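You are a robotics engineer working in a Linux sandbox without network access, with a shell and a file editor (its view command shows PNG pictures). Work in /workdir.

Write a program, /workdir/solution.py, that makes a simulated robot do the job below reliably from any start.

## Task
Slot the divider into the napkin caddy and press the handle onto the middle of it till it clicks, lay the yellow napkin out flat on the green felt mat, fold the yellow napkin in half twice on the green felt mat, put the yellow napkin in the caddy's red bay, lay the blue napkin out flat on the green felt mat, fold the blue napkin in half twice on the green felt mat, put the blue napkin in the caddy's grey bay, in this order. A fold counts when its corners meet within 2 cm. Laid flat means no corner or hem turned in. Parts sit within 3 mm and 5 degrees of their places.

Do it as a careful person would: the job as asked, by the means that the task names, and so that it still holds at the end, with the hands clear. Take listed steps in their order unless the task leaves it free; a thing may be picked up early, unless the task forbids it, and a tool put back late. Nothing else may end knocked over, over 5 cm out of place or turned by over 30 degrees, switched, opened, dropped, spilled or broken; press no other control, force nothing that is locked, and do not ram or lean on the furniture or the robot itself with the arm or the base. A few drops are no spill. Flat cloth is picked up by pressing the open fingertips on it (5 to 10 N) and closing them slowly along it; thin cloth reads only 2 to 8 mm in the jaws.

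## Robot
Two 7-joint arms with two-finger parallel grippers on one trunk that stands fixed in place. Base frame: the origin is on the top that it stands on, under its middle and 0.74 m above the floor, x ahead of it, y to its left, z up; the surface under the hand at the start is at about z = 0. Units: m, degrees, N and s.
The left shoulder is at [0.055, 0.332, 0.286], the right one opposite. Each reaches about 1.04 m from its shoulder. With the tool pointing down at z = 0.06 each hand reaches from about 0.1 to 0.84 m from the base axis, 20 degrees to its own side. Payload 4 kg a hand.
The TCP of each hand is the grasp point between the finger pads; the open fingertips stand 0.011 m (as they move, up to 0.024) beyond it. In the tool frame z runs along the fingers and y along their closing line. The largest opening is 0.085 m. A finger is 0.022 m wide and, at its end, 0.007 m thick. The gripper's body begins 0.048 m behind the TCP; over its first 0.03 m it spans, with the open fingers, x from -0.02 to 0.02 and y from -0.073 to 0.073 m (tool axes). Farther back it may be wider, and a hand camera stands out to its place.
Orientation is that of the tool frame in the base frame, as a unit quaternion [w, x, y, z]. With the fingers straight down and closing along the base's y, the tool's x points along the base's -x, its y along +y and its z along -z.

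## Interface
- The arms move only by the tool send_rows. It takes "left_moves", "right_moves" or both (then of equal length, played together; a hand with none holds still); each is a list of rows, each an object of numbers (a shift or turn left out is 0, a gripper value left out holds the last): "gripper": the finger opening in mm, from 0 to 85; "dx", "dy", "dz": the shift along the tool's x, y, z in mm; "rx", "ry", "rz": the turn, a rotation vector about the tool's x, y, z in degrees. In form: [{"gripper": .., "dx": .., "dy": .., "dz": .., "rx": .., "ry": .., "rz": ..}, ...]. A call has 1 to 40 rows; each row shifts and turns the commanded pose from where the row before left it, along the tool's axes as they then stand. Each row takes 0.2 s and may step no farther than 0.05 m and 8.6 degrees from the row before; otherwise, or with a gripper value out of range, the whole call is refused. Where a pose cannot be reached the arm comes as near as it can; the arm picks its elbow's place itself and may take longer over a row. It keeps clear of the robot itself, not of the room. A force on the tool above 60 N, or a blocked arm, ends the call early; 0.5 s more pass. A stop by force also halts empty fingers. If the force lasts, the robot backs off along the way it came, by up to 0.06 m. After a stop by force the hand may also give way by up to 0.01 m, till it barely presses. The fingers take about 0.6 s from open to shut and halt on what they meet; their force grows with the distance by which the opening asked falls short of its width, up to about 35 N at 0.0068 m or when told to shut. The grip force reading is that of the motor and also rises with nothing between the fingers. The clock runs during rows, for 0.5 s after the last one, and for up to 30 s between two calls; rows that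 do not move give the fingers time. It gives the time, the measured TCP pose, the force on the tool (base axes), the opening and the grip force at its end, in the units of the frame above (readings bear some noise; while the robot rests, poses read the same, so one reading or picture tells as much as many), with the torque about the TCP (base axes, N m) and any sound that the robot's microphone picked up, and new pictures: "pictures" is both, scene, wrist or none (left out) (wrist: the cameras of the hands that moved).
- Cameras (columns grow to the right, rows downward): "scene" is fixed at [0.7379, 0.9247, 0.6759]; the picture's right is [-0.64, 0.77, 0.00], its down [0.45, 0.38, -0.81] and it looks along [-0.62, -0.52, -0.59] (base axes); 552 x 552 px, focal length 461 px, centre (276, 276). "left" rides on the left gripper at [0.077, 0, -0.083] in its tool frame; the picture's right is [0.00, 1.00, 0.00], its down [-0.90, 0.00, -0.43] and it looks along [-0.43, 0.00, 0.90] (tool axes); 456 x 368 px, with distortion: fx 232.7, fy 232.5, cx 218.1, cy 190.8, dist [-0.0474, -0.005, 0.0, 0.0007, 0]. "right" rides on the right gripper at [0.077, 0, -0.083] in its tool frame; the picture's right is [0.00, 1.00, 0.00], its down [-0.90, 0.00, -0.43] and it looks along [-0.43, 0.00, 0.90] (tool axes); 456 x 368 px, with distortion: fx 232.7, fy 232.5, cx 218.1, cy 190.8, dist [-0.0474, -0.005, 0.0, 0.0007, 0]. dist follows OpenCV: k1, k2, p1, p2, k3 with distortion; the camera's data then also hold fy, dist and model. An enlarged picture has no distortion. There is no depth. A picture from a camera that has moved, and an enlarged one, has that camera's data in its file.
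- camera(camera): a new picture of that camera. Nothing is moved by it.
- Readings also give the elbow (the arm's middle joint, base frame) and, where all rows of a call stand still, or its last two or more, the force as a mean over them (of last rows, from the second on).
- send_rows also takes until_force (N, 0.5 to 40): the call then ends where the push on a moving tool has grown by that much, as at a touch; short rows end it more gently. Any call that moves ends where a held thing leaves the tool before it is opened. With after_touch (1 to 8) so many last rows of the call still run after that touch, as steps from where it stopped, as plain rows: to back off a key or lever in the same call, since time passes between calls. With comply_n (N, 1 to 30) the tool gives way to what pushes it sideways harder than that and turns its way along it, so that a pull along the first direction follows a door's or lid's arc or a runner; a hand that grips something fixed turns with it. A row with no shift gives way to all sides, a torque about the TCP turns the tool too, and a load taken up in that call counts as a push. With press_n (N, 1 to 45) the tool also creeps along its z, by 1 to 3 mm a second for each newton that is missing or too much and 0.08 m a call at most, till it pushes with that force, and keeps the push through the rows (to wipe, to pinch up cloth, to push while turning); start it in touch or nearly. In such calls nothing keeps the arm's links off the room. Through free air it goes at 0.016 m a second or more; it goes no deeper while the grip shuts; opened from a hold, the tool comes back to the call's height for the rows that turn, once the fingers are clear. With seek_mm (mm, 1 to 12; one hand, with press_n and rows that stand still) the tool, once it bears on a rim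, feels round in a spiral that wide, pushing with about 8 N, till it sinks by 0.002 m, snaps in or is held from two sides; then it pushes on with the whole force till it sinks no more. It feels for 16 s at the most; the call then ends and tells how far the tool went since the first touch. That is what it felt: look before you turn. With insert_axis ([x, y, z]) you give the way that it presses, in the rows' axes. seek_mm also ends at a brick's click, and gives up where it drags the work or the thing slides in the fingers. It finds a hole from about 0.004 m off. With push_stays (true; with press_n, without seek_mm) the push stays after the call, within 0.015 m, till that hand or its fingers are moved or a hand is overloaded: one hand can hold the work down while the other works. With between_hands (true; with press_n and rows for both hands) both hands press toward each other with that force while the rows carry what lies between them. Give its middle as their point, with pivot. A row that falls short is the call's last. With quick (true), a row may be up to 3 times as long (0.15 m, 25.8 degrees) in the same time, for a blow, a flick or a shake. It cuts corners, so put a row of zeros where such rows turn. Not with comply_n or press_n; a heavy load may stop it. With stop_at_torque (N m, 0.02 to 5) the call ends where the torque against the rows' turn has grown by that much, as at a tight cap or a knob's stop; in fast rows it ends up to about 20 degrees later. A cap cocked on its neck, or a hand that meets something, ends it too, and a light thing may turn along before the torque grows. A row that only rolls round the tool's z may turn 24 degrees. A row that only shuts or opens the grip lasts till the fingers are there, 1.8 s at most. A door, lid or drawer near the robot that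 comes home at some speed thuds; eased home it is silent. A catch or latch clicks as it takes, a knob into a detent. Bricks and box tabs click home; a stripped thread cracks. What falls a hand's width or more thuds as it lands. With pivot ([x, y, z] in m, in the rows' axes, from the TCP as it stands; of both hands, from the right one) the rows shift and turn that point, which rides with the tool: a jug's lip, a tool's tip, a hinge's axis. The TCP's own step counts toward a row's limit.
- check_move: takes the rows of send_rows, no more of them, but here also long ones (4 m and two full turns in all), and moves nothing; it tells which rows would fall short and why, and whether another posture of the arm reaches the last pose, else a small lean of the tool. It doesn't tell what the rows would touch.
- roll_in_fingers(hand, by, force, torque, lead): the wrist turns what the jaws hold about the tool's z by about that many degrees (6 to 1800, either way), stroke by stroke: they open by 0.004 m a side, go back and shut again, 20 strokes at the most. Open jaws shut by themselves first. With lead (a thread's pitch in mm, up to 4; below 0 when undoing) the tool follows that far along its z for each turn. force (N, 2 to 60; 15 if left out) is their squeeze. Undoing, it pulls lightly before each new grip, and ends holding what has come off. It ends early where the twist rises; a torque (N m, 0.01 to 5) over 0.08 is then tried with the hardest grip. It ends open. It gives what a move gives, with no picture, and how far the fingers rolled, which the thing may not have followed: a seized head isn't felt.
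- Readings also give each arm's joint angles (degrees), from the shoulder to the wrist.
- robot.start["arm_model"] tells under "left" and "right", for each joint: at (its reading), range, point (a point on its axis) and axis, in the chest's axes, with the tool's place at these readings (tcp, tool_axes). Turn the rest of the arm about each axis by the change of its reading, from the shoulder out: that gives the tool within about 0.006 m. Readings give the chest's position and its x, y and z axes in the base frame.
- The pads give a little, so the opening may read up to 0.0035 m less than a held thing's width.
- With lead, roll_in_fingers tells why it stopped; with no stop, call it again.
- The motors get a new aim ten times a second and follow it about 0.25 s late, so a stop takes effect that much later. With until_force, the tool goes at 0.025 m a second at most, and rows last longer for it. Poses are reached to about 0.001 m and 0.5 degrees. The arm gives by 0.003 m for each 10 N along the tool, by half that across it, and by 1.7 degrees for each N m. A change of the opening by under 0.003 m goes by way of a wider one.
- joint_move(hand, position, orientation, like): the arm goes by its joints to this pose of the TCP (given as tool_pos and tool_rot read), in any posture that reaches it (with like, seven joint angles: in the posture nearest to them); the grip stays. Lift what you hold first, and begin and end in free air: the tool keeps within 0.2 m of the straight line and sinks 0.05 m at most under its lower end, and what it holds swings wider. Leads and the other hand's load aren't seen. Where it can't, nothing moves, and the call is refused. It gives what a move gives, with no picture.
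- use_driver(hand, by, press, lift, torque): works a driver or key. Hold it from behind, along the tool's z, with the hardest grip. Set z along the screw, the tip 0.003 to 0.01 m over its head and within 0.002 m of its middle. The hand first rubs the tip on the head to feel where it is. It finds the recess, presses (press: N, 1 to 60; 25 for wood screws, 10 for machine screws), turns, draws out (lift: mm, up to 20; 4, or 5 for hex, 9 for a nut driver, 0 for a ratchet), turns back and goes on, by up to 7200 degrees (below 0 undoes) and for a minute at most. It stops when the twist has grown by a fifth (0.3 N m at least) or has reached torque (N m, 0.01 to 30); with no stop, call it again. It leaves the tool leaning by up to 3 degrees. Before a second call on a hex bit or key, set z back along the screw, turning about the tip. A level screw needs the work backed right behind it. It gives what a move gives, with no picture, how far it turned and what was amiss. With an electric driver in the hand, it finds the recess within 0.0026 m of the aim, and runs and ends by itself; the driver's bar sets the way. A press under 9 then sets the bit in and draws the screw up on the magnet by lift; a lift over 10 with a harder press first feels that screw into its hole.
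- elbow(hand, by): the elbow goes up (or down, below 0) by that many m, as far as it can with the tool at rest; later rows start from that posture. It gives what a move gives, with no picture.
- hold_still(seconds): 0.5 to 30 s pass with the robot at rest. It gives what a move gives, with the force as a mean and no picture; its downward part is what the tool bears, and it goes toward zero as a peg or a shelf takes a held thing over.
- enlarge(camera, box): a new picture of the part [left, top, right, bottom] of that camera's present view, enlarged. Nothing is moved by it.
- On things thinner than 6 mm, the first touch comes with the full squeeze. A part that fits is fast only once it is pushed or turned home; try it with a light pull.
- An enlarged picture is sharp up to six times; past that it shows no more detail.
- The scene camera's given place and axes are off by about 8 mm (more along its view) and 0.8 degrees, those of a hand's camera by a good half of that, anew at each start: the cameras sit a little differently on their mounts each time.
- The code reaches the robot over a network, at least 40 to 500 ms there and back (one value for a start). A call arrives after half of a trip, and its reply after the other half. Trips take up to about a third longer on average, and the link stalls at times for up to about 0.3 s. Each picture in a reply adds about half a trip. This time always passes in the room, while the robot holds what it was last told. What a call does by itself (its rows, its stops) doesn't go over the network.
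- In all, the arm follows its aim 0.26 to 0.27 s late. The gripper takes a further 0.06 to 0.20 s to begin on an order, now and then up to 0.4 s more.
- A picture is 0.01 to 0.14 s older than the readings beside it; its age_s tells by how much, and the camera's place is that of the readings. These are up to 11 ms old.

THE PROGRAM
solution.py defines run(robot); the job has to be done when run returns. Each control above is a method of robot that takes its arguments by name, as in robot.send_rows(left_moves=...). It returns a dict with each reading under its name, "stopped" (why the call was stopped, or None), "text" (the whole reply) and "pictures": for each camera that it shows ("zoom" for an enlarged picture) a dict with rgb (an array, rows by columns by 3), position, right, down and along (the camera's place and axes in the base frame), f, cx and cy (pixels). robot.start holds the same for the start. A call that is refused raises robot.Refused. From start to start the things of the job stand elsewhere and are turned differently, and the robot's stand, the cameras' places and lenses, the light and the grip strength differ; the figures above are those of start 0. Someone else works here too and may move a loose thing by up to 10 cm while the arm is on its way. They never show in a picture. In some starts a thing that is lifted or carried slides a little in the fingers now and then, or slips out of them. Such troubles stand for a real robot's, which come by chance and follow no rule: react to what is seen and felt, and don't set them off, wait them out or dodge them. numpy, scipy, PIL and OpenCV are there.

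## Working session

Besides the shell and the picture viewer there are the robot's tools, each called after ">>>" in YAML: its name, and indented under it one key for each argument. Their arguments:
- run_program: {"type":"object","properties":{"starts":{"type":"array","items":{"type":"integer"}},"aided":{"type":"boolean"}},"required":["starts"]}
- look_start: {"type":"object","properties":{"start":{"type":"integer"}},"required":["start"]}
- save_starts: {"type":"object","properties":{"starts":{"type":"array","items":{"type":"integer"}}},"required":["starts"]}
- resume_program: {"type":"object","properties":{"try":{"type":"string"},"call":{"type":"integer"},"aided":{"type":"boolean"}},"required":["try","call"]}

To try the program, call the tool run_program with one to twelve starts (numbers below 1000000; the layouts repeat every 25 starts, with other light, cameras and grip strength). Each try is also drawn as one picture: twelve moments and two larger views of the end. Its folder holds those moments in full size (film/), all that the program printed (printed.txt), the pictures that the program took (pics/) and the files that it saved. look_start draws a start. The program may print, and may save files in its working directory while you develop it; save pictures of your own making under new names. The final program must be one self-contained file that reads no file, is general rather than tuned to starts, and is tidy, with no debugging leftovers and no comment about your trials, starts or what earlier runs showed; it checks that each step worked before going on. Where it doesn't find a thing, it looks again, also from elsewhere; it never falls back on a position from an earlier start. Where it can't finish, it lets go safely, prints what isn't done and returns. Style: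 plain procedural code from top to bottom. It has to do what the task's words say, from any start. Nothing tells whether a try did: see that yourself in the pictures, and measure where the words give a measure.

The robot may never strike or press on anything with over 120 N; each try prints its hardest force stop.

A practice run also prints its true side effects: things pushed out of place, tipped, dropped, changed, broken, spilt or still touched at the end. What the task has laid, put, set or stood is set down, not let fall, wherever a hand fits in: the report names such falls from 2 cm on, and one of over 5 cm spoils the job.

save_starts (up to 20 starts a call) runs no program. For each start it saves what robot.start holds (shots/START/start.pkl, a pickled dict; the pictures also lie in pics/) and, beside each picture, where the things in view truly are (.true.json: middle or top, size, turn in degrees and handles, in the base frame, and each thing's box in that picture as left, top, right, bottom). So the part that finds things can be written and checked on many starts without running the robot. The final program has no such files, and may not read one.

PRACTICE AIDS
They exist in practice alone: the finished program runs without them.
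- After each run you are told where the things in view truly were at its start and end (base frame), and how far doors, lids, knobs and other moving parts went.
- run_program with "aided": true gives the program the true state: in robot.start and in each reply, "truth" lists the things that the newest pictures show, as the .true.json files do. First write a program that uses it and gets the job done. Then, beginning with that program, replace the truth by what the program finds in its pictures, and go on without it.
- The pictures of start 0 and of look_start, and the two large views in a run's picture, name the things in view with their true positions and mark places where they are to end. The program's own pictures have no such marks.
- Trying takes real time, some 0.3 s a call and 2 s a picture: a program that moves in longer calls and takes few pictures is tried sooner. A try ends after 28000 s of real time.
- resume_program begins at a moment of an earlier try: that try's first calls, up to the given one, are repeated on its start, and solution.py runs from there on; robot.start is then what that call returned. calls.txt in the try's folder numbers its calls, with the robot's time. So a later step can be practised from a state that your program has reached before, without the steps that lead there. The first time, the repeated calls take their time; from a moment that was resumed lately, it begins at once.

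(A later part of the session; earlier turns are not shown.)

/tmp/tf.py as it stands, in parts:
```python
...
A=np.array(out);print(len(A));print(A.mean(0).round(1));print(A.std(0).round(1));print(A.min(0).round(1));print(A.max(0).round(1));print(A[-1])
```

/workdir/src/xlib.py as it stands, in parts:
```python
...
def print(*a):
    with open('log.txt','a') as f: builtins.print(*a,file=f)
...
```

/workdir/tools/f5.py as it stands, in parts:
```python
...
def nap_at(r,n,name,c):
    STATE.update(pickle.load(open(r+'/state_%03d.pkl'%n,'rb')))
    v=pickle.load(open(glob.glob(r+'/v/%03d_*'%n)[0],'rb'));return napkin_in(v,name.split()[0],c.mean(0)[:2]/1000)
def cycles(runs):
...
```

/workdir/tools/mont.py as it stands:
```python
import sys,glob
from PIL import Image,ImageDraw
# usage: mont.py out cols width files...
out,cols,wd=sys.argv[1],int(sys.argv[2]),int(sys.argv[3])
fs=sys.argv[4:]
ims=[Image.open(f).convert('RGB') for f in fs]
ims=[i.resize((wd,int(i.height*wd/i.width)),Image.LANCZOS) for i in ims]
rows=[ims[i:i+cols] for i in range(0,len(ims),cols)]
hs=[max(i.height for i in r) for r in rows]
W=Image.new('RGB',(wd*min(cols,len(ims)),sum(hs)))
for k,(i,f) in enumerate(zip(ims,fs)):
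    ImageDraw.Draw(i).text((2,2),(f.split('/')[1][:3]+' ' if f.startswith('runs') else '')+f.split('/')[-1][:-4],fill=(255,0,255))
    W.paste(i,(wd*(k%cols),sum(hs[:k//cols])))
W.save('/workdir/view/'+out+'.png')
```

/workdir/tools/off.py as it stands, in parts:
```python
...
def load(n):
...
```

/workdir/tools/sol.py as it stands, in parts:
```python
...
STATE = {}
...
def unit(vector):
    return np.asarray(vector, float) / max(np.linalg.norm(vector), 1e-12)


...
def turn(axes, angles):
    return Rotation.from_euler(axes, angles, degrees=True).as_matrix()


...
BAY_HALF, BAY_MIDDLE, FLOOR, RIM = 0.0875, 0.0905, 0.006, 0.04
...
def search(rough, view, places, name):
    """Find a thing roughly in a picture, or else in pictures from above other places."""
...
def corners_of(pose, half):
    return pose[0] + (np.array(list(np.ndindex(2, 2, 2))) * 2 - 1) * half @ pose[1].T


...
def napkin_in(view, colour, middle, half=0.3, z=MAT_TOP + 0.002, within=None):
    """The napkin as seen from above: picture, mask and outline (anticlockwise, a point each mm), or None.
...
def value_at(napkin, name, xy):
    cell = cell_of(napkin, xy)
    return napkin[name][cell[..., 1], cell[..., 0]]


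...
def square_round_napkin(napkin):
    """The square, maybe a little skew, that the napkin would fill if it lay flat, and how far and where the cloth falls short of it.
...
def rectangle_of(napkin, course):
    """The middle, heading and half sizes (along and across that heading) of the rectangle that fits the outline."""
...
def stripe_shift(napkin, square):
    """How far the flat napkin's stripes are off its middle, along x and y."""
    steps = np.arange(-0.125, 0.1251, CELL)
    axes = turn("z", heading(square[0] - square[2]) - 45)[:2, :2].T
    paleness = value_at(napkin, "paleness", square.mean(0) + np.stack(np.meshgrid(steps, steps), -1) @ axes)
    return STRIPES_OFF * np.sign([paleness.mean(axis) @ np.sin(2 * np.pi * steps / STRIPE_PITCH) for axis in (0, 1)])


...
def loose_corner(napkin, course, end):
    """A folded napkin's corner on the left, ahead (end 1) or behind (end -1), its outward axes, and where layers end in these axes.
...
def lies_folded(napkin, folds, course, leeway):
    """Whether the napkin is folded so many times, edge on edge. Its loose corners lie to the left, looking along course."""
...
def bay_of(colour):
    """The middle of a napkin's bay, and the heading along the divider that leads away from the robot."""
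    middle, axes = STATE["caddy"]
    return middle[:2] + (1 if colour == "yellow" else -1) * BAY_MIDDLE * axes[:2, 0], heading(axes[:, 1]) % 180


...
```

```bash
cd /workdir; cat > /tmp/t1.py <<'E'
import sys; sys.path.insert(0,'/workdir/tools')
from f5 import *
for c in cycles(['08','09']):
    if 'F2' not in c or 'F1' not in c: continue
    d=c['F2'][1];mx=max(np.linalg.norm(a-b) for a in d for b in d);d=d-d[2]*[1,1,0];f=c['F1'][1]
    t=c['r'].split('/')[-1][:3]+' %s %s z%2d %2d %2d %2d|L %3d,%3d R %3d,%3d'%(c['id'],c['cls'],*c['flat'][1][:,2],*(f[0]-f[1])[:2],*(f[3]-f[2])[:2])+'|%2d '%mx+' '.join('%3d,%3d,%2d'%tuple(p) for p in d[[0,1,3]])+' %2d'%d[2,2]
    for k in ('PU','BAY'):
        if k in c: e=c[k][1];t+=' %s%d'%(k,max(np.linalg.norm(a-b) for a in e for b in e))
    if c['r'].split('/')[-1][:3]>='086': print(t,c['F2'][0],c.get('H',[''])[0])
E
timeout 100 python3 /tmp/t1.py
```

```text
086 962y e z 4  4  3 12|L   1,  8 R   7, -1|13  -6,  1, 7   1,-10, 7  -4, -1, 4  6 PU14 BAY13 136 157
086 964y e z 4  4  4  4|L   5,  4 R  10,  5|10  -2,  2, 5  -2, -2, 5 -10,  2, 4  4 PU11 BAY13 132 154
086 965y o z10  4  4  4|L   1,  7 R  -2,  5|16  -9, 13, 9  -1,  4, 4  -4,  8, 4  4 PU20 BAY19 134 155
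086 966y o z14  9  3  4|L   5, 13 R  -3, -2|19 -11,  3,17   0, -8, 5   1, -1, 4  4 PU27 BAY20 156 178
086 967y o z 4  4  4  4|L  -1,  5 R  -6,  0| 8  -5,  7, 6   2,  2, 6   1,  4, 4  5 PU11 BAY24 167 188
086 969y e z 4  3  6  4|L   3,  5 R   5,  0| 6  -3,  5, 7  -2, -1, 7  -4, -1, 4  6 PU8 BAY7 113 134
086 970y e z 9 16  4 10|L  19,  7 R  10,  8|17   4,  6,12   2,  3, 4 -11,  6, 4  4 PU22 BAY19 136 157
086 973y o z 4  6  2 12|L   5,  4 R   0, -1| 9  -7,  2, 6   0, -4, 6  -4,  1, 4  4 PU18 BAY14 161 183
087 974y o z 4  6  4  4|L   1,  7 R  -4,  0| 9  -6,  2, 4  -1, -5, 6   3,  0, 4  5 PU22 BAY18 129 150
087 975y e z10 13  4 10|L  20,  2 R   6,  1|16  -5,  8,16  -8,  5, 4 -13,  7, 4  3 PU19 BAY20 169 190
087 978y o z 4  4  5  6|L   3,  6 R   0,  0| 9  -6,  3, 6   1, -3, 5  -4,  0, 4  5 PU14 BAY8 130 152
087 980y e z 4  3  4  4|L  -2, 11 R   1, -3|16  -9,  3, 6  -1,-11, 9   1, -4, 5  7 PU13 BAY13 148 168
087 982y e z 4  4  4 14|L   2, -1 R   5,  3|36  -1, -4, 5  -7,-30, 6  -7,  6, 4  4 PU37 BAY33 195 216
087 983y e z 8 12  4 17|L  14,  2 R  11, -2| 8  -5,  2,11  -3, -1, 5  -7,  1, 4  4 PU13 BAY14 160 182
087 984y o z 4  3  4  4|L -10, 11 R -14,-16|19   5,  8, 5  19, -1, 4   4,  0, 4  5 PU18 BAY16 141 162
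093 1000y e z 7  4  4  4|L  -1, 11 R   1,  3|13  -7,  5,12   0, -5, 9   4, -1, 8  7 PU23 BAY12 167 189
093 1001y e z 8  4  4  4|L  10,  2 R   6,  2|13  -3,  9, 9  -3,  3, 6 -12,  6, 4  5 PU19 BAY22 116 137
093 987y e z10  4  4  4|L  10,  7 R   9, -1|11  -2,  1,12  -2, -8, 6 -10, -2, 4  5 PU13 BAY21 128 149
093 988y o z 4  4  4  4|L  -6,  5 R -13,-14|18  -6, 12, 6   4,  8, 5   5, -3, 4  4 PU18 BAY21 112 133
093 989y e z 9 21  7 10|L  17,  9 R   5,  1|16  -7,  3,19   1, -2, 6  -5,  0, 4  5 PU20 BAY30 127 148
093 990y o z 4  4  4  4|L   0,  8 R  -5, -2| 6   0,  2, 7   3, -4, 8   2, -1, 4  4 PU19 BAY19 104 
093 991y e z 4  3  4  4|L  -3,  2 R   3,  2|11 -10,  4, 9  -4,  4, 9  -4,  3, 4  4 PU11 BAY14 131 154
093 992y o z 4  4  4  4|L  -8,  9 R   1,  2|14  -4,  2, 4   4, -8,10  -1,  0, 4  4 PU13 BAY13 138 157
093 993y o z 4  4  6  4|L -16,  5 R  -9,-27|32  -9,  7, 8  10,  1,12   9,-20, 4  4 PU30 BAY35 135 157
093 994y o z 4  4  6  4|L  -8, 18 R -12,  1|24  -1, 10, 4  15, -8, 5   9,  3, 4  5 PU25 BAY27 114 136
093 995y e z 9 15  4 16|L  10,  2 R   6, -4|15 -10, -6,14  -4, -5, 5  -6,  2, 4  4 PU17 BAY16 129 148
094 1100b o z 4  4  7 10|L  -2, 15 R  -6,  1|16  -1,  5, 8   8, -9, 8   5,  3, 4  8 PU29 BAY190 124 145
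094 1102b o z17  8  4  4|L   1, 15 R  -2,  1|26 -10, -1,24   8,-13, 8   4, -1, 4  4 PU28 BAY28 205 226
094 1111b e z 4  4 11  5|L   1,  9 R  -1,  1| 8  -3,  1,11  -2, -5,10   0,  0, 4  5 PU19 BAY41 114 136
094 1114b o z 9 12  4  4|L   8,  4 R  -2,  0|11   3,  1,15   6, -4, 5   1,  2, 4  5 PU14 BAY28 134 155
094 1121b o z 4  9 18  9|L  -5, 14 R  -9,  6|21   1,  5,14  10,-10,19   9,  7, 6  6 PU23 BAY25 201 223
095 1200y o z19  4 13  4|L  -1, -1 R -14, 15|32  -7,  6,31   7,  8,22  10, 13, 4 12 PU39 BAY26 344 365
095 1201y o z 4 18  4  4|L   4, 16 R   0,  3|18  -5,  6, 4   5, -9, 5   1,  1, 4  5 PU26 BAY18 267 288
095 1201b o z 4  5  4  6|L  -1, 14 R  -7,  6|16   2,  8, 9  11, -5, 6   4,  5, 4  5 393 
095 1202y o z 4 11 15  4|L  -7, 16 R  -9,  0|17  -5, -4, 6  10,-10, 4   2,  5, 4  5 263 
095 1202y o z 4  4 15 10|L  -8, 10 R  -8, -2|13  -6,  6, 7   3, -2,12   3,  3, 4 11 PU22 BAY15 391 410
095 1205y o z10  4  3  8|L   2,  2 R  -3, -2|16  -7,  4,18  -1,  3,10  -4,  5, 4  4 255 
095 1205y o z15  8  3 11|L  -4, 15 R  -7, -2|26  -7,  5,19   9,-10, 5   6,  2, 4  5 PU31 BAY26 388 407
095 1208y o z 4  4  4  4|L  -5, 22 R  -9,  1|21  -1,  4, 5  10,-13,12   5,  3, 4  5 PU22 BAY18 183 202
095 1208y o z 4  4  4 10|L  -5, 13 R  -7,  2|35 -11, -1, 7   8,-10, 5   5,-32, 4  4 366 
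095 1209y o z 4  6  3  4|L  -4, 11 R  -7, -1|16  -3,  3, 7   9, -8, 4   6,  0, 4  4 PU19 BAY12 203 224
095 1209b o z 4  7  3  9|L  -7, 14 R  -8, -2|19  -1,  3, 8  13,-10, 8   4,  1, 4  5 432 
095 1210y o z 4  4  4  5|L  -6,  8 R  -6,  2| 9  -3,  4, 8   4, -2, 9   1,  5, 4  5 PU15 BAY9 299 321
095 1212y o z 4  3  4  4|L  -4, 13 R  -8,  0|15  -5,  7, 9   4, -5,13   4,  4, 4  5 PU19 BAY181 174 195
095 1212y o z 8  8 14  5|L   8,  1 R   3, -6|37 -10, -8,33  -2,  0, 8  -4,-31, 4  7 PU46 BAY33 386 410
095 1216y e z 4  9  4  4|L   2,  6 R   5,  0| 8  -6, -1, 9  -3, -7, 5  -5,  1, 4  4 PU8 BAY7 187 209
095 1221y e z10  8  4  4|L  17, -2 R   9,  1|14  -1, -1,12  -2, -3, 5 -12,  3, 4  4 PU21 BAY20 158 179
095 1221b e z 4  4  4 16|L   3, 10 R   7,  3|14  -3,  5, 8  -1, -7,12  -7,  3, 4  4 PU17 BAY11 405 427
```

```bash
cd /workdir; cat > /tmp/t2.py <<'E'
import re,glob,numpy as np
from numpy import array,inf
rows=[]
for r in sorted(glob.glob('/workdir/runs/0[89]*')):
    if not glob.glob(r+'/log.txt'): continue
    ev=[]
    for l in open(r+'/log.txt'):
        m=re.match(r'\[(\d+) (\d+)s\] TRUTH  (\w+) napkin (\[\[.*?\]\])',l)
        if m: c=np.array(eval(m.group(4)))*1000;col=m.group(3)
        m=re.search(r'share ([\d.]+) gap ([\d.]+)',l)
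        if m: ev.append(dict(c=c,col=col,share=float(m.group(1)),gap=float(m.group(2)),act='F'))
        m=re.search(r'choice (\S+) (\[.*\]) (\S+)',l)
        if m and ev and float(m.group(3))<60: ev[-1].update(act='P',pts=np.array(eval(m.group(2)))*1000)
        if '] slide ' in l and ev: ev[-1]['act']='S'
    for i,e in enumerate(ev):
        if e['act']=='P' and len(e['pts'])==2:
            ids=[np.linalg.norm(e['c'][:,:2]-p,axis=1).argmin() for p in e['pts']]
            if max(np.linalg.norm(e['c'][k,:2]-p) for k,p in zip(ids,e['pts']))>45 or (ids[0]-ids[1])%2==0: continue
            j=i+1
            while j<len(ev)-1 and ev[j]['act']=='S': j+=1
            if j>=len(ev) or j==i+1 or ev[j]['col']!=e['col']: continue
            f=ev[j];fl=i>0 and ev[i-1]['act']=='S' and e['share']>0.78
            way=1 if f['c'][ids,0].mean()>f['c'][:,0].mean() else -1
            ot=[k for k in range(4) if k not in ids]
            rows.append((fl,way,f['act']=='F',f['c'][ids,2],f['c'][ot,2],[np.linalg.norm(e['c'][k,:2]-p) for k,p in zip(ids,e['pts'])],ids,ev[i+1]['c'][ids,2],e['c'][ids,2]))
for fl in (0,1):
  for way in (1,-1):
    R=[r for r in rows if r[0]==fl and r[1]==way];z=np.array([r[3] for r in R]);o=np.array([r[4] for r in R])
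    print('flawed',fl,'way',way,len(R),'flat %.2f'%np.mean([r[2] for r in R]),'pinched z>7.5',(z>7.5).mean(0).round(2),'>13',(z>13).mean(0).round(2),'others',(o>7.5).mean().round(2),(o>13).mean().round(2))
z=np.concatenate([r[3] for r in rows]);d=np.concatenate([r[5] for r in rows]);k=np.concatenate([r[6] for r in rows]);fl=np.repeat([r[0] for r in rows],2)
for a,b in ((0,20),(20,24),(24,28),(28,33),(33,46)): print(a,b,[(s.sum(),round((z[s]>7.5).mean(),2)) for p in (0,1) for s in [(d>a)&(d<=b)&(k%2==p)]])
for f in (0,1): print(f,[(s.sum(),round((z[s]>7.5).mean(),2),round((z[s]>13).mean(),2)) for p in (0,1) for s in [(fl==f)&(k%2==p)]])
E
timeout 100 python3 /tmp/t2.py 2>/dev/null; ls runs/095*1212*/d | tr '\n' ' ' | tail -c 500
```

```text
flawed 0 way 1 61 flat 0.82 pinched z>7.5 [0.1 0.3] >13 [0.03 0.05] others 0.28 0.08
flawed 0 way -1 12 flat 1.00 pinched z>7.5 [0.33 0.17] >13 [0.08 0.  ] others 0.21 0.08
flawed 1 way 1 2 flat 0.00 pinched z>7.5 [0.5 0.5] >13 [0.5 0. ] others 0.5 0.5
flawed 1 way -1 6 flat 0.33 pinched z>7.5 [0.5 1. ] >13 [0.17 0.83] others 0.58 0.17
0 20 [(np.int64(4), np.float64(0.75)), (np.int64(7), np.float64(0.43))]
20 24 [(np.int64(4), np.float64(0.25)), (np.int64(6), np.float64(0.67))]
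24 28 [(np.int64(40), np.float64(0.2)), (np.int64(48), np.float64(0.27))]
28 33 [(np.int64(25), np.float64(0.24)), (np.int64(18), np.float64(0.17))]
33 46 [(np.int64(8), np.float64(0.0)), (np.int64(2), np.float64(0.0))]
0 [(np.int64(73), np.float64(0.21), np.float64(0.03)), (np.int64(73), np.float64(0.21), np.float64(0.05))]
1 [(np.int64(8), np.float64(0.38), np.float64(0.12)), (np.int64(8), np.float64(1.0), np.float64(0.75))]
ld2.png 215_pick.png 227_pick.png 235_hang.png 241_pick.png 252_pick.png 264_pick.png 271_hang.png 278_pick.png 285_hang.png 291_slide.png 299_slide.png 307_stroke.png 316_slide.png 324_slide.png 332_pick.png 339_hang.png 345_slide.png 353_slide.png 361_flat.png 372_fold1.png 376_shut.png 380_half.png 386_fold2.png 395_half.png 397_half.png 399_half.png 400_pushed.png 403_half.png 407_shut.png 410_hang.png 414_laid.png 419_bay.png 424_pick.png 436_pick.png 447_pick.png 460_pick.png 467_hang.png 
```

```bash
cd /workdir; d=$(ls -d runs/095*1212*)/d; e=$(ls -d runs/095*1208*)/d; ls $e | tail -n 14 | tr '\n' ' '; python3 tools/mont.py a 4 400 $d/361_flat.png $d/372_fold1.png $d/380_half.png $d/386_fold2.png $d/400_pushed.png $d/410_hang.png $d/414_laid.png $d/419_bay.png
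```

```text
382_pick.png 389_hang.png 395_pick.png 406_pick.png 413_hang.png 419_pick.png 426_hang.png 432_slide.png 440_slide.png 448_stroke.png 457_slide.png 465_flat.png 476_fold1.png 481_shut.png 
```

View /workdir/view/a.png

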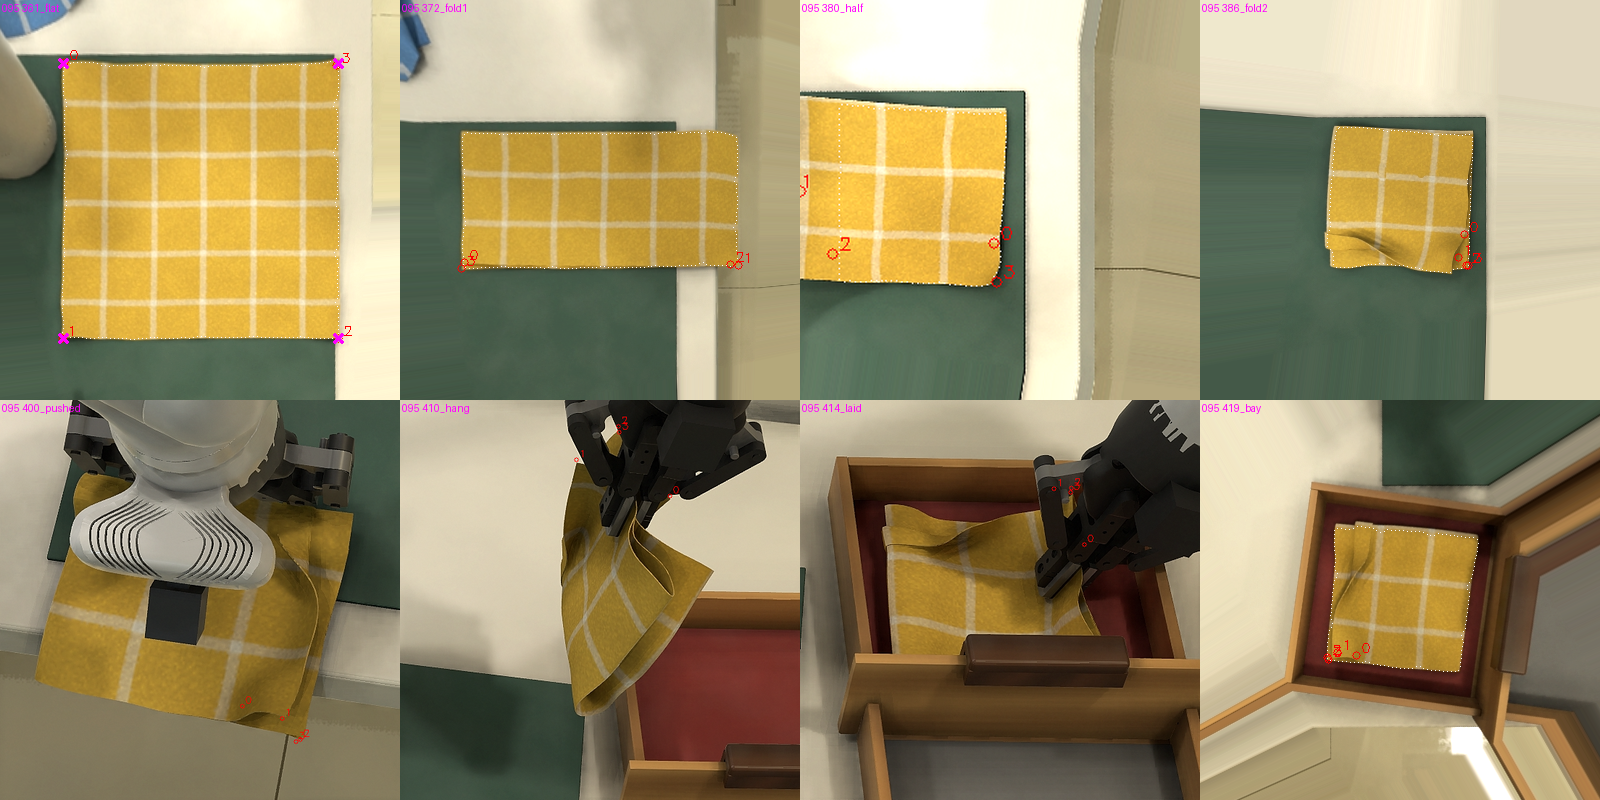

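```bash
cd /workdir; cat > /tmp/t3.py <<'E'
import sys; sys.path.insert(0,'/workdir/tools')
from f5 import *
rows=[]
for c in cycles(['086','087','09']):
    if 'F2' not in c or 'F1' not in c: continue
    n,d=c['F2'];mx=max(np.linalg.norm(a-b) for a in d for b in d)
    nap=nap_at(c['r'],n,c['name'],d);d=d-d[2]*[1,1,0]
    mid,course,half=rectangle_of(nap,0);ax=turn('z',course)[:2,:2].T
    s=np.arange(-0.085,0.085,0.001);im=value_at(nap,'rgb',mid+np.stack(np.meshgrid(s,s),-1)@ax)
    b=cv2.GaussianBlur(im.max(-1),(0,0),1.5);b=b/np.median(b[40:130,40:130])
    h=(half*1000).astype(int);inner=b[85-h[1]+14:85+h[1]-14,85-h[0]+14:85+h[0]-14]
    bay=max(np.linalg.norm(a-b) for a in c['BAY'][1] for b in c['BAY'][1]) if 'BAY' in c else 0
    im=np.clip(im*1.4,0,255).astype(np.uint8).copy();cv2.putText(im,'%s %d z%d b%d d%d'%(c['id'],mx,d[0,2],bay,100*np.percentile(inner,0.5)),(0,10),0,0.36,(255,0,255))
    rows.append((mx,im))
rows.sort(key=lambda r:r[0]);ims=[r[1] for r in rows];ims+=[ims[0]*0]*(-len(ims)%8)
cv2.imwrite('view/a.png',cv2.resize(np.vstack([np.hstack(ims[i:i+8]) for i in range(0,len(ims),8)])[:,:,::-1],None,fx=1.15,fy=1.15))
E
timeout 100 python3 /tmp/t3.py
```

```text
(no output)
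```

View /workdir/view/a.png

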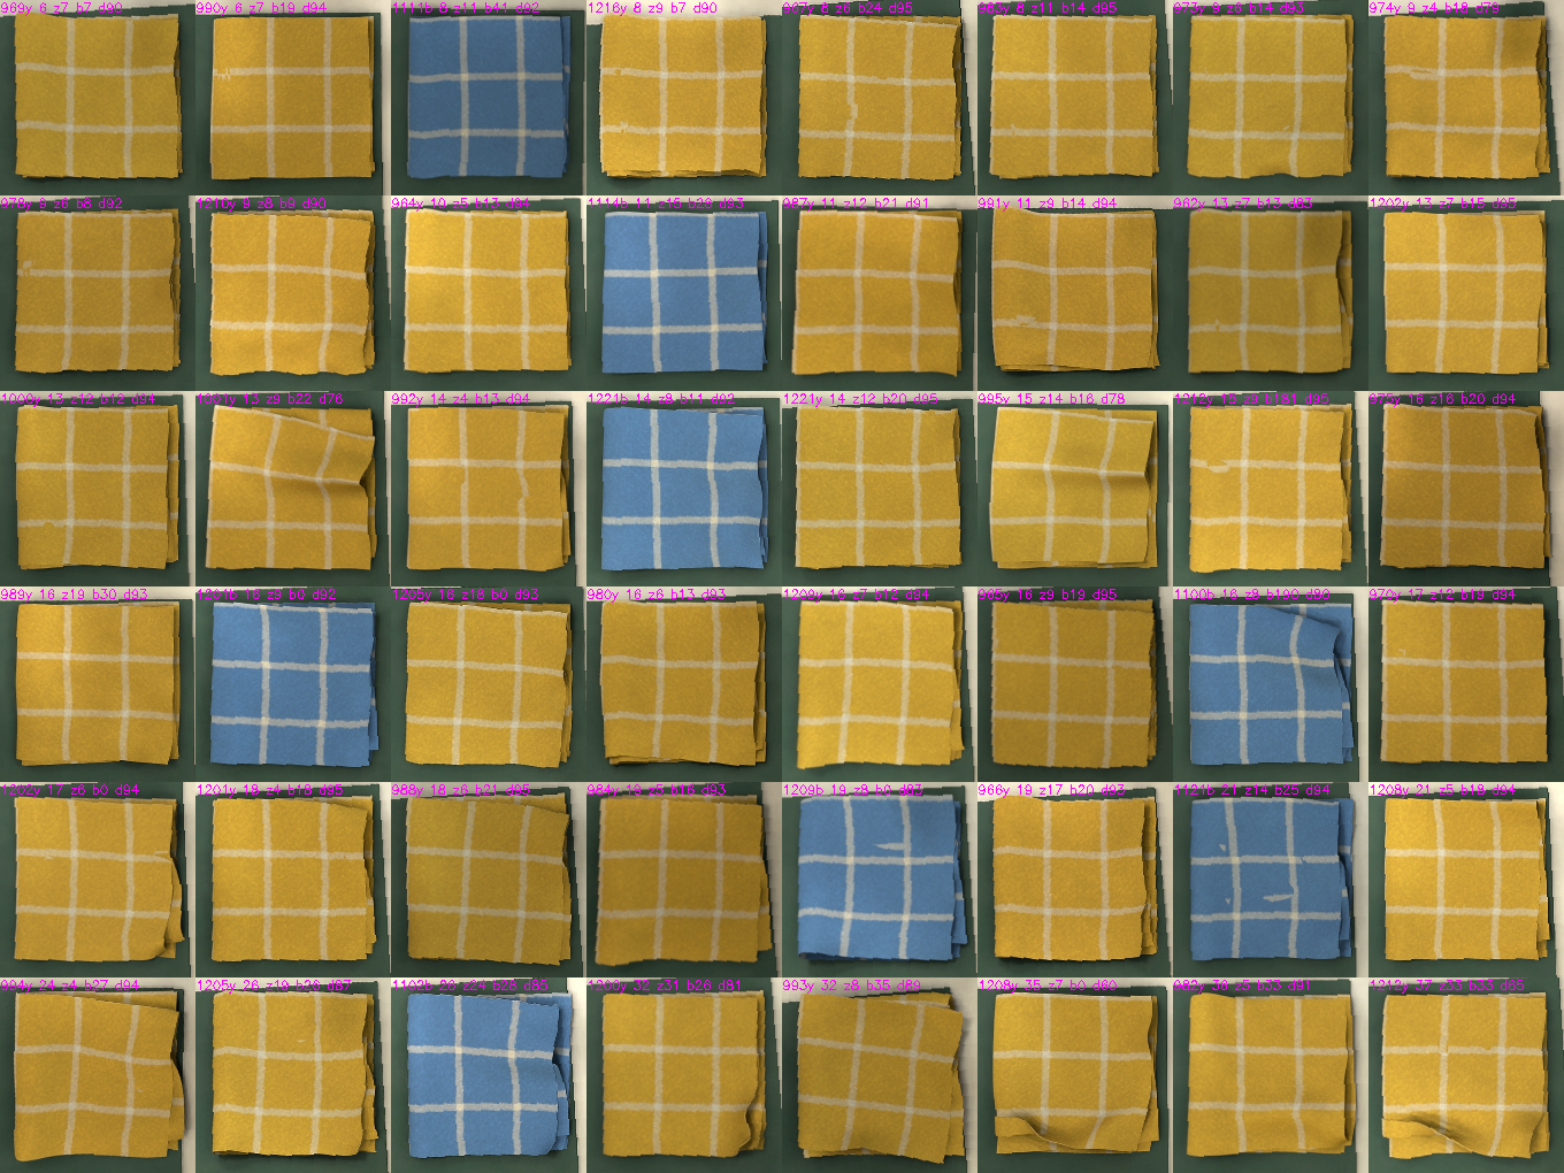

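```bash
cd /workdir; cat > /tmp/t4.py <<'E'
import sys; sys.path.insert(0,'/workdir/tools')
from f5 import *
out=[]
for c in cycles(['086','087','09']):
    if 'F2' not in c or 'F1' not in c: continue
    fl=nap_at(c['r'],*[c['flat'][0],c['name'],c['flat'][1]]);st=stripe_shift(fl,square_round_napkin(fl)[0])
    for k in ('F2','BAY'):
        if k not in c: continue
        n,d=c[k];mx=max(np.linalg.norm(a-b) for a in d for b in d)
        nap=nap_at(c['r'],n,c['name'],d);col=c['name'].split()[0];course=0
        if k=='BAY':
            bay,course=bay_of(col);v=pickle.load(open(glob.glob(c['r']+'/v/%03d_*'%n)[0],'rb'))
            nap=napkin_in(v,col,bay,0.2,FLOOR+0.004,corners_of((np.r_[bay, FLOOR], STATE["caddy"][1]), np.array([BAY_HALF - 0.002, BAY_HALF - 0.002, 0])))
        if nap: out.append(dict(id=c['id'],k=k,mx=mx,d=d,nap=nap,course=course,st=st,cls=c['cls']))
pickle.dump(out,open('/tmp/f2.pkl','wb'))
E
timeout 100 python3 /tmp/t4.py; cat > /tmp/t5.py <<'E'
import sys; sys.path.insert(0,'/workdir/tools')
from f5 import *
for o in sorted(pickle.load(open('/tmp/f2.pkl','rb')),key=lambda o:(o['k'],o['mx'])):
    STATE['stripes']=o['st'];nap=o['nap'];corner,axes,layers=loose_corner(nap,o['course'],1)
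    nap['b']=cv2.GaussianBlur(nap['rgb'].max(-1),(0,0),1.5);t=corner+np.minimum(layers[0],0)@axes
    def sh(i,j,X,Y):
        b=value_at(nap,'b',t-np.stack(np.meshgrid(np.arange(i,X),np.arange(j,Y)),-1)*0.001@axes);return 100*np.percentile(b,0.5)/np.median(b)
    print(o['k'],o['id'],'%d z%d|s%d'%(o['mx'],o['d'][0,2],1000*pdist(layers).max()),'+-'[not lies_folded(nap,2,o['course'],0.0005*(o['k']=='BAY'))],'%d %d'%(sh(8,8,118,55),sh(6,6,45,45)),end=' ;; ')
E
python3 /tmp/t5.py
```

```text
BAY 969y 7 z11|s7 + 96 98 ;; BAY 1216y 7 z12|s3 + 91 93 ;; BAY 978y 8 z11|s9 + 95 97 ;; BAY 1210y 9 z13|s8 + 92 88 ;; BAY 1221b 11 z14|s10 + 90 90 ;; BAY 1209y 12 z10|s12 + 94 97 ;; BAY 1000y 12 z13|s17 - 91 89 ;; BAY 964y 13 z7|s16 - 91 86 ;; BAY 962y 13 z12|s18 - 95 94 ;; BAY 992y 13 z7|s13 + 92 95 ;; BAY 980y 13 z11|s8 - 94 97 ;; BAY 983y 14 z19|s19 - 95 95 ;; BAY 991y 14 z12|s11 + 90 97 ;; BAY 973y 14 z19|s8 + 94 91 ;; BAY 1202y 15 z9|s15 + 95 95 ;; BAY 984y 16 z10|s23 - 81 79 ;; BAY 995y 16 z19|s8 + 95 95 ;; BAY 974y 18 z18|s16 - 87 90 ;; BAY 1208y 18 z9|s19 - 93 92 ;; BAY 1201y 18 z25|s14 + 88 93 ;; BAY 970y 19 z15|s3 + 91 95 ;; BAY 965y 19 z13|s12 + 93 94 ;; BAY 975y 20 z20|s6 - 68 32 ;; BAY 966y 20 z24|s11 + 91 96 ;; BAY 1221y 20 z17|s3 + 93 95 ;; BAY 987y 21 z10|s15 - 48 94 ;; BAY 988y 21 z10|s13 + 95 96 ;; BAY 1001y 22 z13|s16 - 92 87 ;; BAY 967y 24 z26|s13 + 92 97 ;; BAY 1121b 25 z40|s15 - 76 85 ;; BAY 1200y 26 z30|s9 + 88 86 ;; BAY 1205y 26 z28|s22 - 92 95 ;; BAY 994y 27 z7|s28 - 90 94 ;; BAY 1102b 28 z60|s21 - 73 92 ;; BAY 1114b 28 z38|s8 - 62 72 ;; BAY 989y 30 z32|s7 + 94 95 ;; BAY 1212y 33 z34|s4 + 69 87 ;; BAY 982y 33 z8|s13 + 90 90 ;; BAY 993y 35 z16|s22 - 87 96 ;; BAY 1111b 41 z35|s10 - 77 83 ;; BAY 1212y 181 z11|s24 - 76 81 ;; BAY 1100b 190 z30|s10 - 91 91 ;; F2 969y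 6 z7|s7 + 96 96 ;; F2 990y 6 z7|s5 + 96 97 ;; F2 1111b 8 z11|s6 + 94 96 ;; F2 1216y 8 z9|s5 + 93 96 ;; F2 967y 8 z6|s8 + 96 96 ;; F2 983y 8 z11|s7 + 96 96 ;; F2 973y 9 z6|s10 + 93 95 ;; F2 974y 9 z4|s13 + 92 92 ;; F2 978y 9 z6|s9 + 95 97 ;; F2 1210y 9 z8|s14 + 87 93 ;; F2 964y 10 z5|s5 + 96 95 ;; F2 1114b 11 z15|s8 + 95 97 ;; F2 987y 11 z12|s7 + 93 96 ;; F2 991y 11 z9|s8 + 96 97 ;; F2 962y 13 z7|s8 + 94 95 ;; F2 1202y 13 z7|s12 + 96 96 ;; F2 1000y 13 z12|s15 - 95 96 ;; F2 1001y 13 z9|s2 + 96 97 ;; F2 992y 14 z4|s15 - 96 96 ;; F2 1221b 14 z8|s7 + 91 92 ;; F2 1221y 14 z12|s3 + 96 96 ;; F2 995y 15 z14|s9 + 96 95 ;; F2 1212y 15 z9|s13 + 92 94 ;; F2 975y 16 z16|s12 + 95 92 ;; F2 989y 16 z19|s13 + 94 93 ;; F2 1201b 16 z9|s17 - 94 95 ;; F2 1205y 16 z18|s15 - 91 94 ;; F2 980y 16 z6|s10 + 94 95 ;; F2 1209y 16 z7|s13 + 93 96 ;; F2 965y 16 z9|s13 + 96 96 ;; F2 1100b 16 z8|s8 + 95 96 ;; F2 970y 17 z12|s2 + 96 96 ;; F2 1202y 17 z6|s24 - 95 84 ;; F2 1201y 18 z4|s10 + 96 96 ;; F2 988y 18 z6|s12 + 96 97 ;; F2 984y 19 z5|s19 - 93 95 ;; F2 1209b 19 z8|s19 - 89 93 ;; F2 966y 19 z17|s12 + 94 95 ;; F2 1121b 21 z14|s8 + 95 95 ;; F2 1208y 21 z5|s9 + 96 97 ;; F2 994y 24 z4|s23 - 95 96 ;; F2 1205y 26 z19|s11 + 93 94 ;; F2 1102b 26 z24|s10 + 91 83 ;; F2 1200y 32 z31|s9 + 72 45 ;; F2 993y 32 z8|s15 - 84 96 ;; F2 1208y 35 z7|s16 - 57 90 ;; F2 982y 36 z5|s11 + 91 82 ;; F2 1212y 37 z33|s9 + 62 68 ;; 
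```

```bash
cd /workdir; cat > /tmp/t6.py <<'E'
import sys; sys.path.insert(0,'/workdir/tools')
from f5 import *
R=[]
for c in cycles(['08','09']):
    if 'F1' not in c: continue
    n,q=c['flat'];f=c['F1'][1];P=None
    for l in open(c['r']+'/calls.log'):
        k=int(l.split()[0])
        if n<k<c['F1'][0] and 'press_down' in l and P is None:
            P=[np.array(eval(m)) for m in re.findall(r' [LR] ([-\d.,]+) w',l)]
    if not P or len(P)<2: continue
    o=[P[0][:2]-(q[0]+q[1])[:2]/2,P[1][:2]-(q[2]+q[3])[:2]/2]
    ex=(q[1]+q[2]-q[0]-q[3])[:2]/2;ey=(q[0]+q[1]-q[2]-q[3])[:2]/2
    R.append([int(c['r'].split('/')[-1][:3]),c['cls']=='o',o[0][0],o[1][0],o[0][1],o[1][1],unit(ex)@ey,*(f[0]-f[1])[:2],*(f[3]-f[2])[:2],q[0,2]])
R=np.array(R);np.set_printoptions(precision=1)
ok=(abs(R[:,7:11])<23).all(1)
for cls in (0,1):
    for run in np.unique(R[:,0]):
        s=ok&(R[:,1]==cls)&(R[:,0]==run)&(R[:,11]<7)
        if s.any(): print(cls,run,s.sum(),R[s,2:7].mean(0),R[s,7:11].mean(0))
    s=ok&(R[:,1]==cls)&(R[:,11]<7);A=np.c_[np.ones(s.sum()),R[s][:,[2,3,6]]]
    for j,nm in zip(range(7,11),('Lx','Ly','Rx','Ry')):
        w=np.linalg.lstsq(A,R[s,j],rcond=None)[0];sd=(R[s,j]-A@w).std();print('  ',nm,w,'+-',sd*np.sqrt(np.diag(np.linalg.inv(A.T@A))),'%.1f %.1f'%(R[s,j].std(),sd))
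E
timeout 100 python3 /tmp/t6.py; cat > /tmp/t7.py <<'E'
import glob,pickle,numpy as np
from scipy.spatial.distance import pdist
fs=sorted(glob.glob('/workdir/runs/*/d/*_side.png'));print(len(fs));out=[]
for p in fs:
    r=p.split('/d/')[0];n=int(p.split('/')[-1].split('_')[0]);g=glob.glob(r+'/v/%03d_scene*'%n)
    if not g: continue
    v=pickle.load(open(g[0],'rb'))
    for name,t in v['truth'].items():
        if name.endswith('napkin') and pdist(t['own_corners']).min()>0.262: out.append((r,n,name,np.array(t['own_corners'])))
pickle.dump(out,open('/tmp/flat_side.pkl','wb'));print(len(out),[(o[0].split('/')[-1][:3],int(1000*o[3][np.argmax(o[3][:,:2]@(-1,1)),2])) for o in out])
E
timeout 100 python3 /tmp/t7.py
```

```text
0 86.0 3 [ -0.   -5.9 -21.6  17.3  -6.5] [3.  5.7 7.3 1.3]
0 87.0 1 [ -0.3  -5.1 -19.6  18.8  -5.9] [-2. 11.  1. -3.]
0 93.0 1 [ -1.   -3.1 -17.7  19.8   1.5] [-3.  2.  3.  2.]
0 94.0 2 [  4.2  -9.  -20.3  18.3  -1. ] [-3.5  9.  -7.5  7. ]
0 95.0 7 [ -1.9  -3.8 -20.   17.7  -5.3] [3.7 8.1 9.  4.1]
   Lx [ 2.1 -0.2  0.7 -0.6] +- [2.6 0.4 0.4 0.2] 3.8 2.4
   Ly [ 4.8 -0.3 -0.5 -0.1] +- [3.3 0.5 0.5 0.3] 3.1 3.0
   Rx [ 8.6 -1.2  1.3 -0.6] +- [3.2 0.5 0.5 0.3] 6.5 3.0
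   Ry [6.8 0.9 0.6 0. ] +- [4.8 0.7 0.7 0.4] 4.7 4.4
1 86.0 2 [ -1.9  -3.9 -19.8  18.2   2.7] [ 2.   4.5 -3.  -0.5]
1 87.0 4 [ -0.6  -4.8 -21.4  18.2  -0. ] [-1.5  8.8 -4.2 -3.5]
1 93.0 4 [ -0.1  -2.1 -22.1  17.1   2.4] [-5.5 10.  -7.2 -3.2]
1 94.0 2 [ -5.    1.1 -19.7  12.9   2.5] [-3.5 14.5 -7.5  3.5]
1 95.0 14 [ -2.9  -1.6 -21.2  17.8   4.8] [-5.8 12.6 -6.6 -0.2]
   Lx [-1.1  0.6  0.1 -0.5] +- [2.  0.5 0.4 0.3] 4.5 4.0
   Ly [11.3 -0.2  0.8  0.3] +- [1.9 0.5 0.4 0.2] 4.7 4.0
   Rx [-3.   0.4  0.1 -0.6] +- [1.8 0.5 0.4 0.2] 4.4 3.6
   Ry [2.  0.2 1.2 0. ] +- [2.1 0.6 0.5 0.3] 5.1 4.4
38
2 [('039', 4), ('043', 7)]
```

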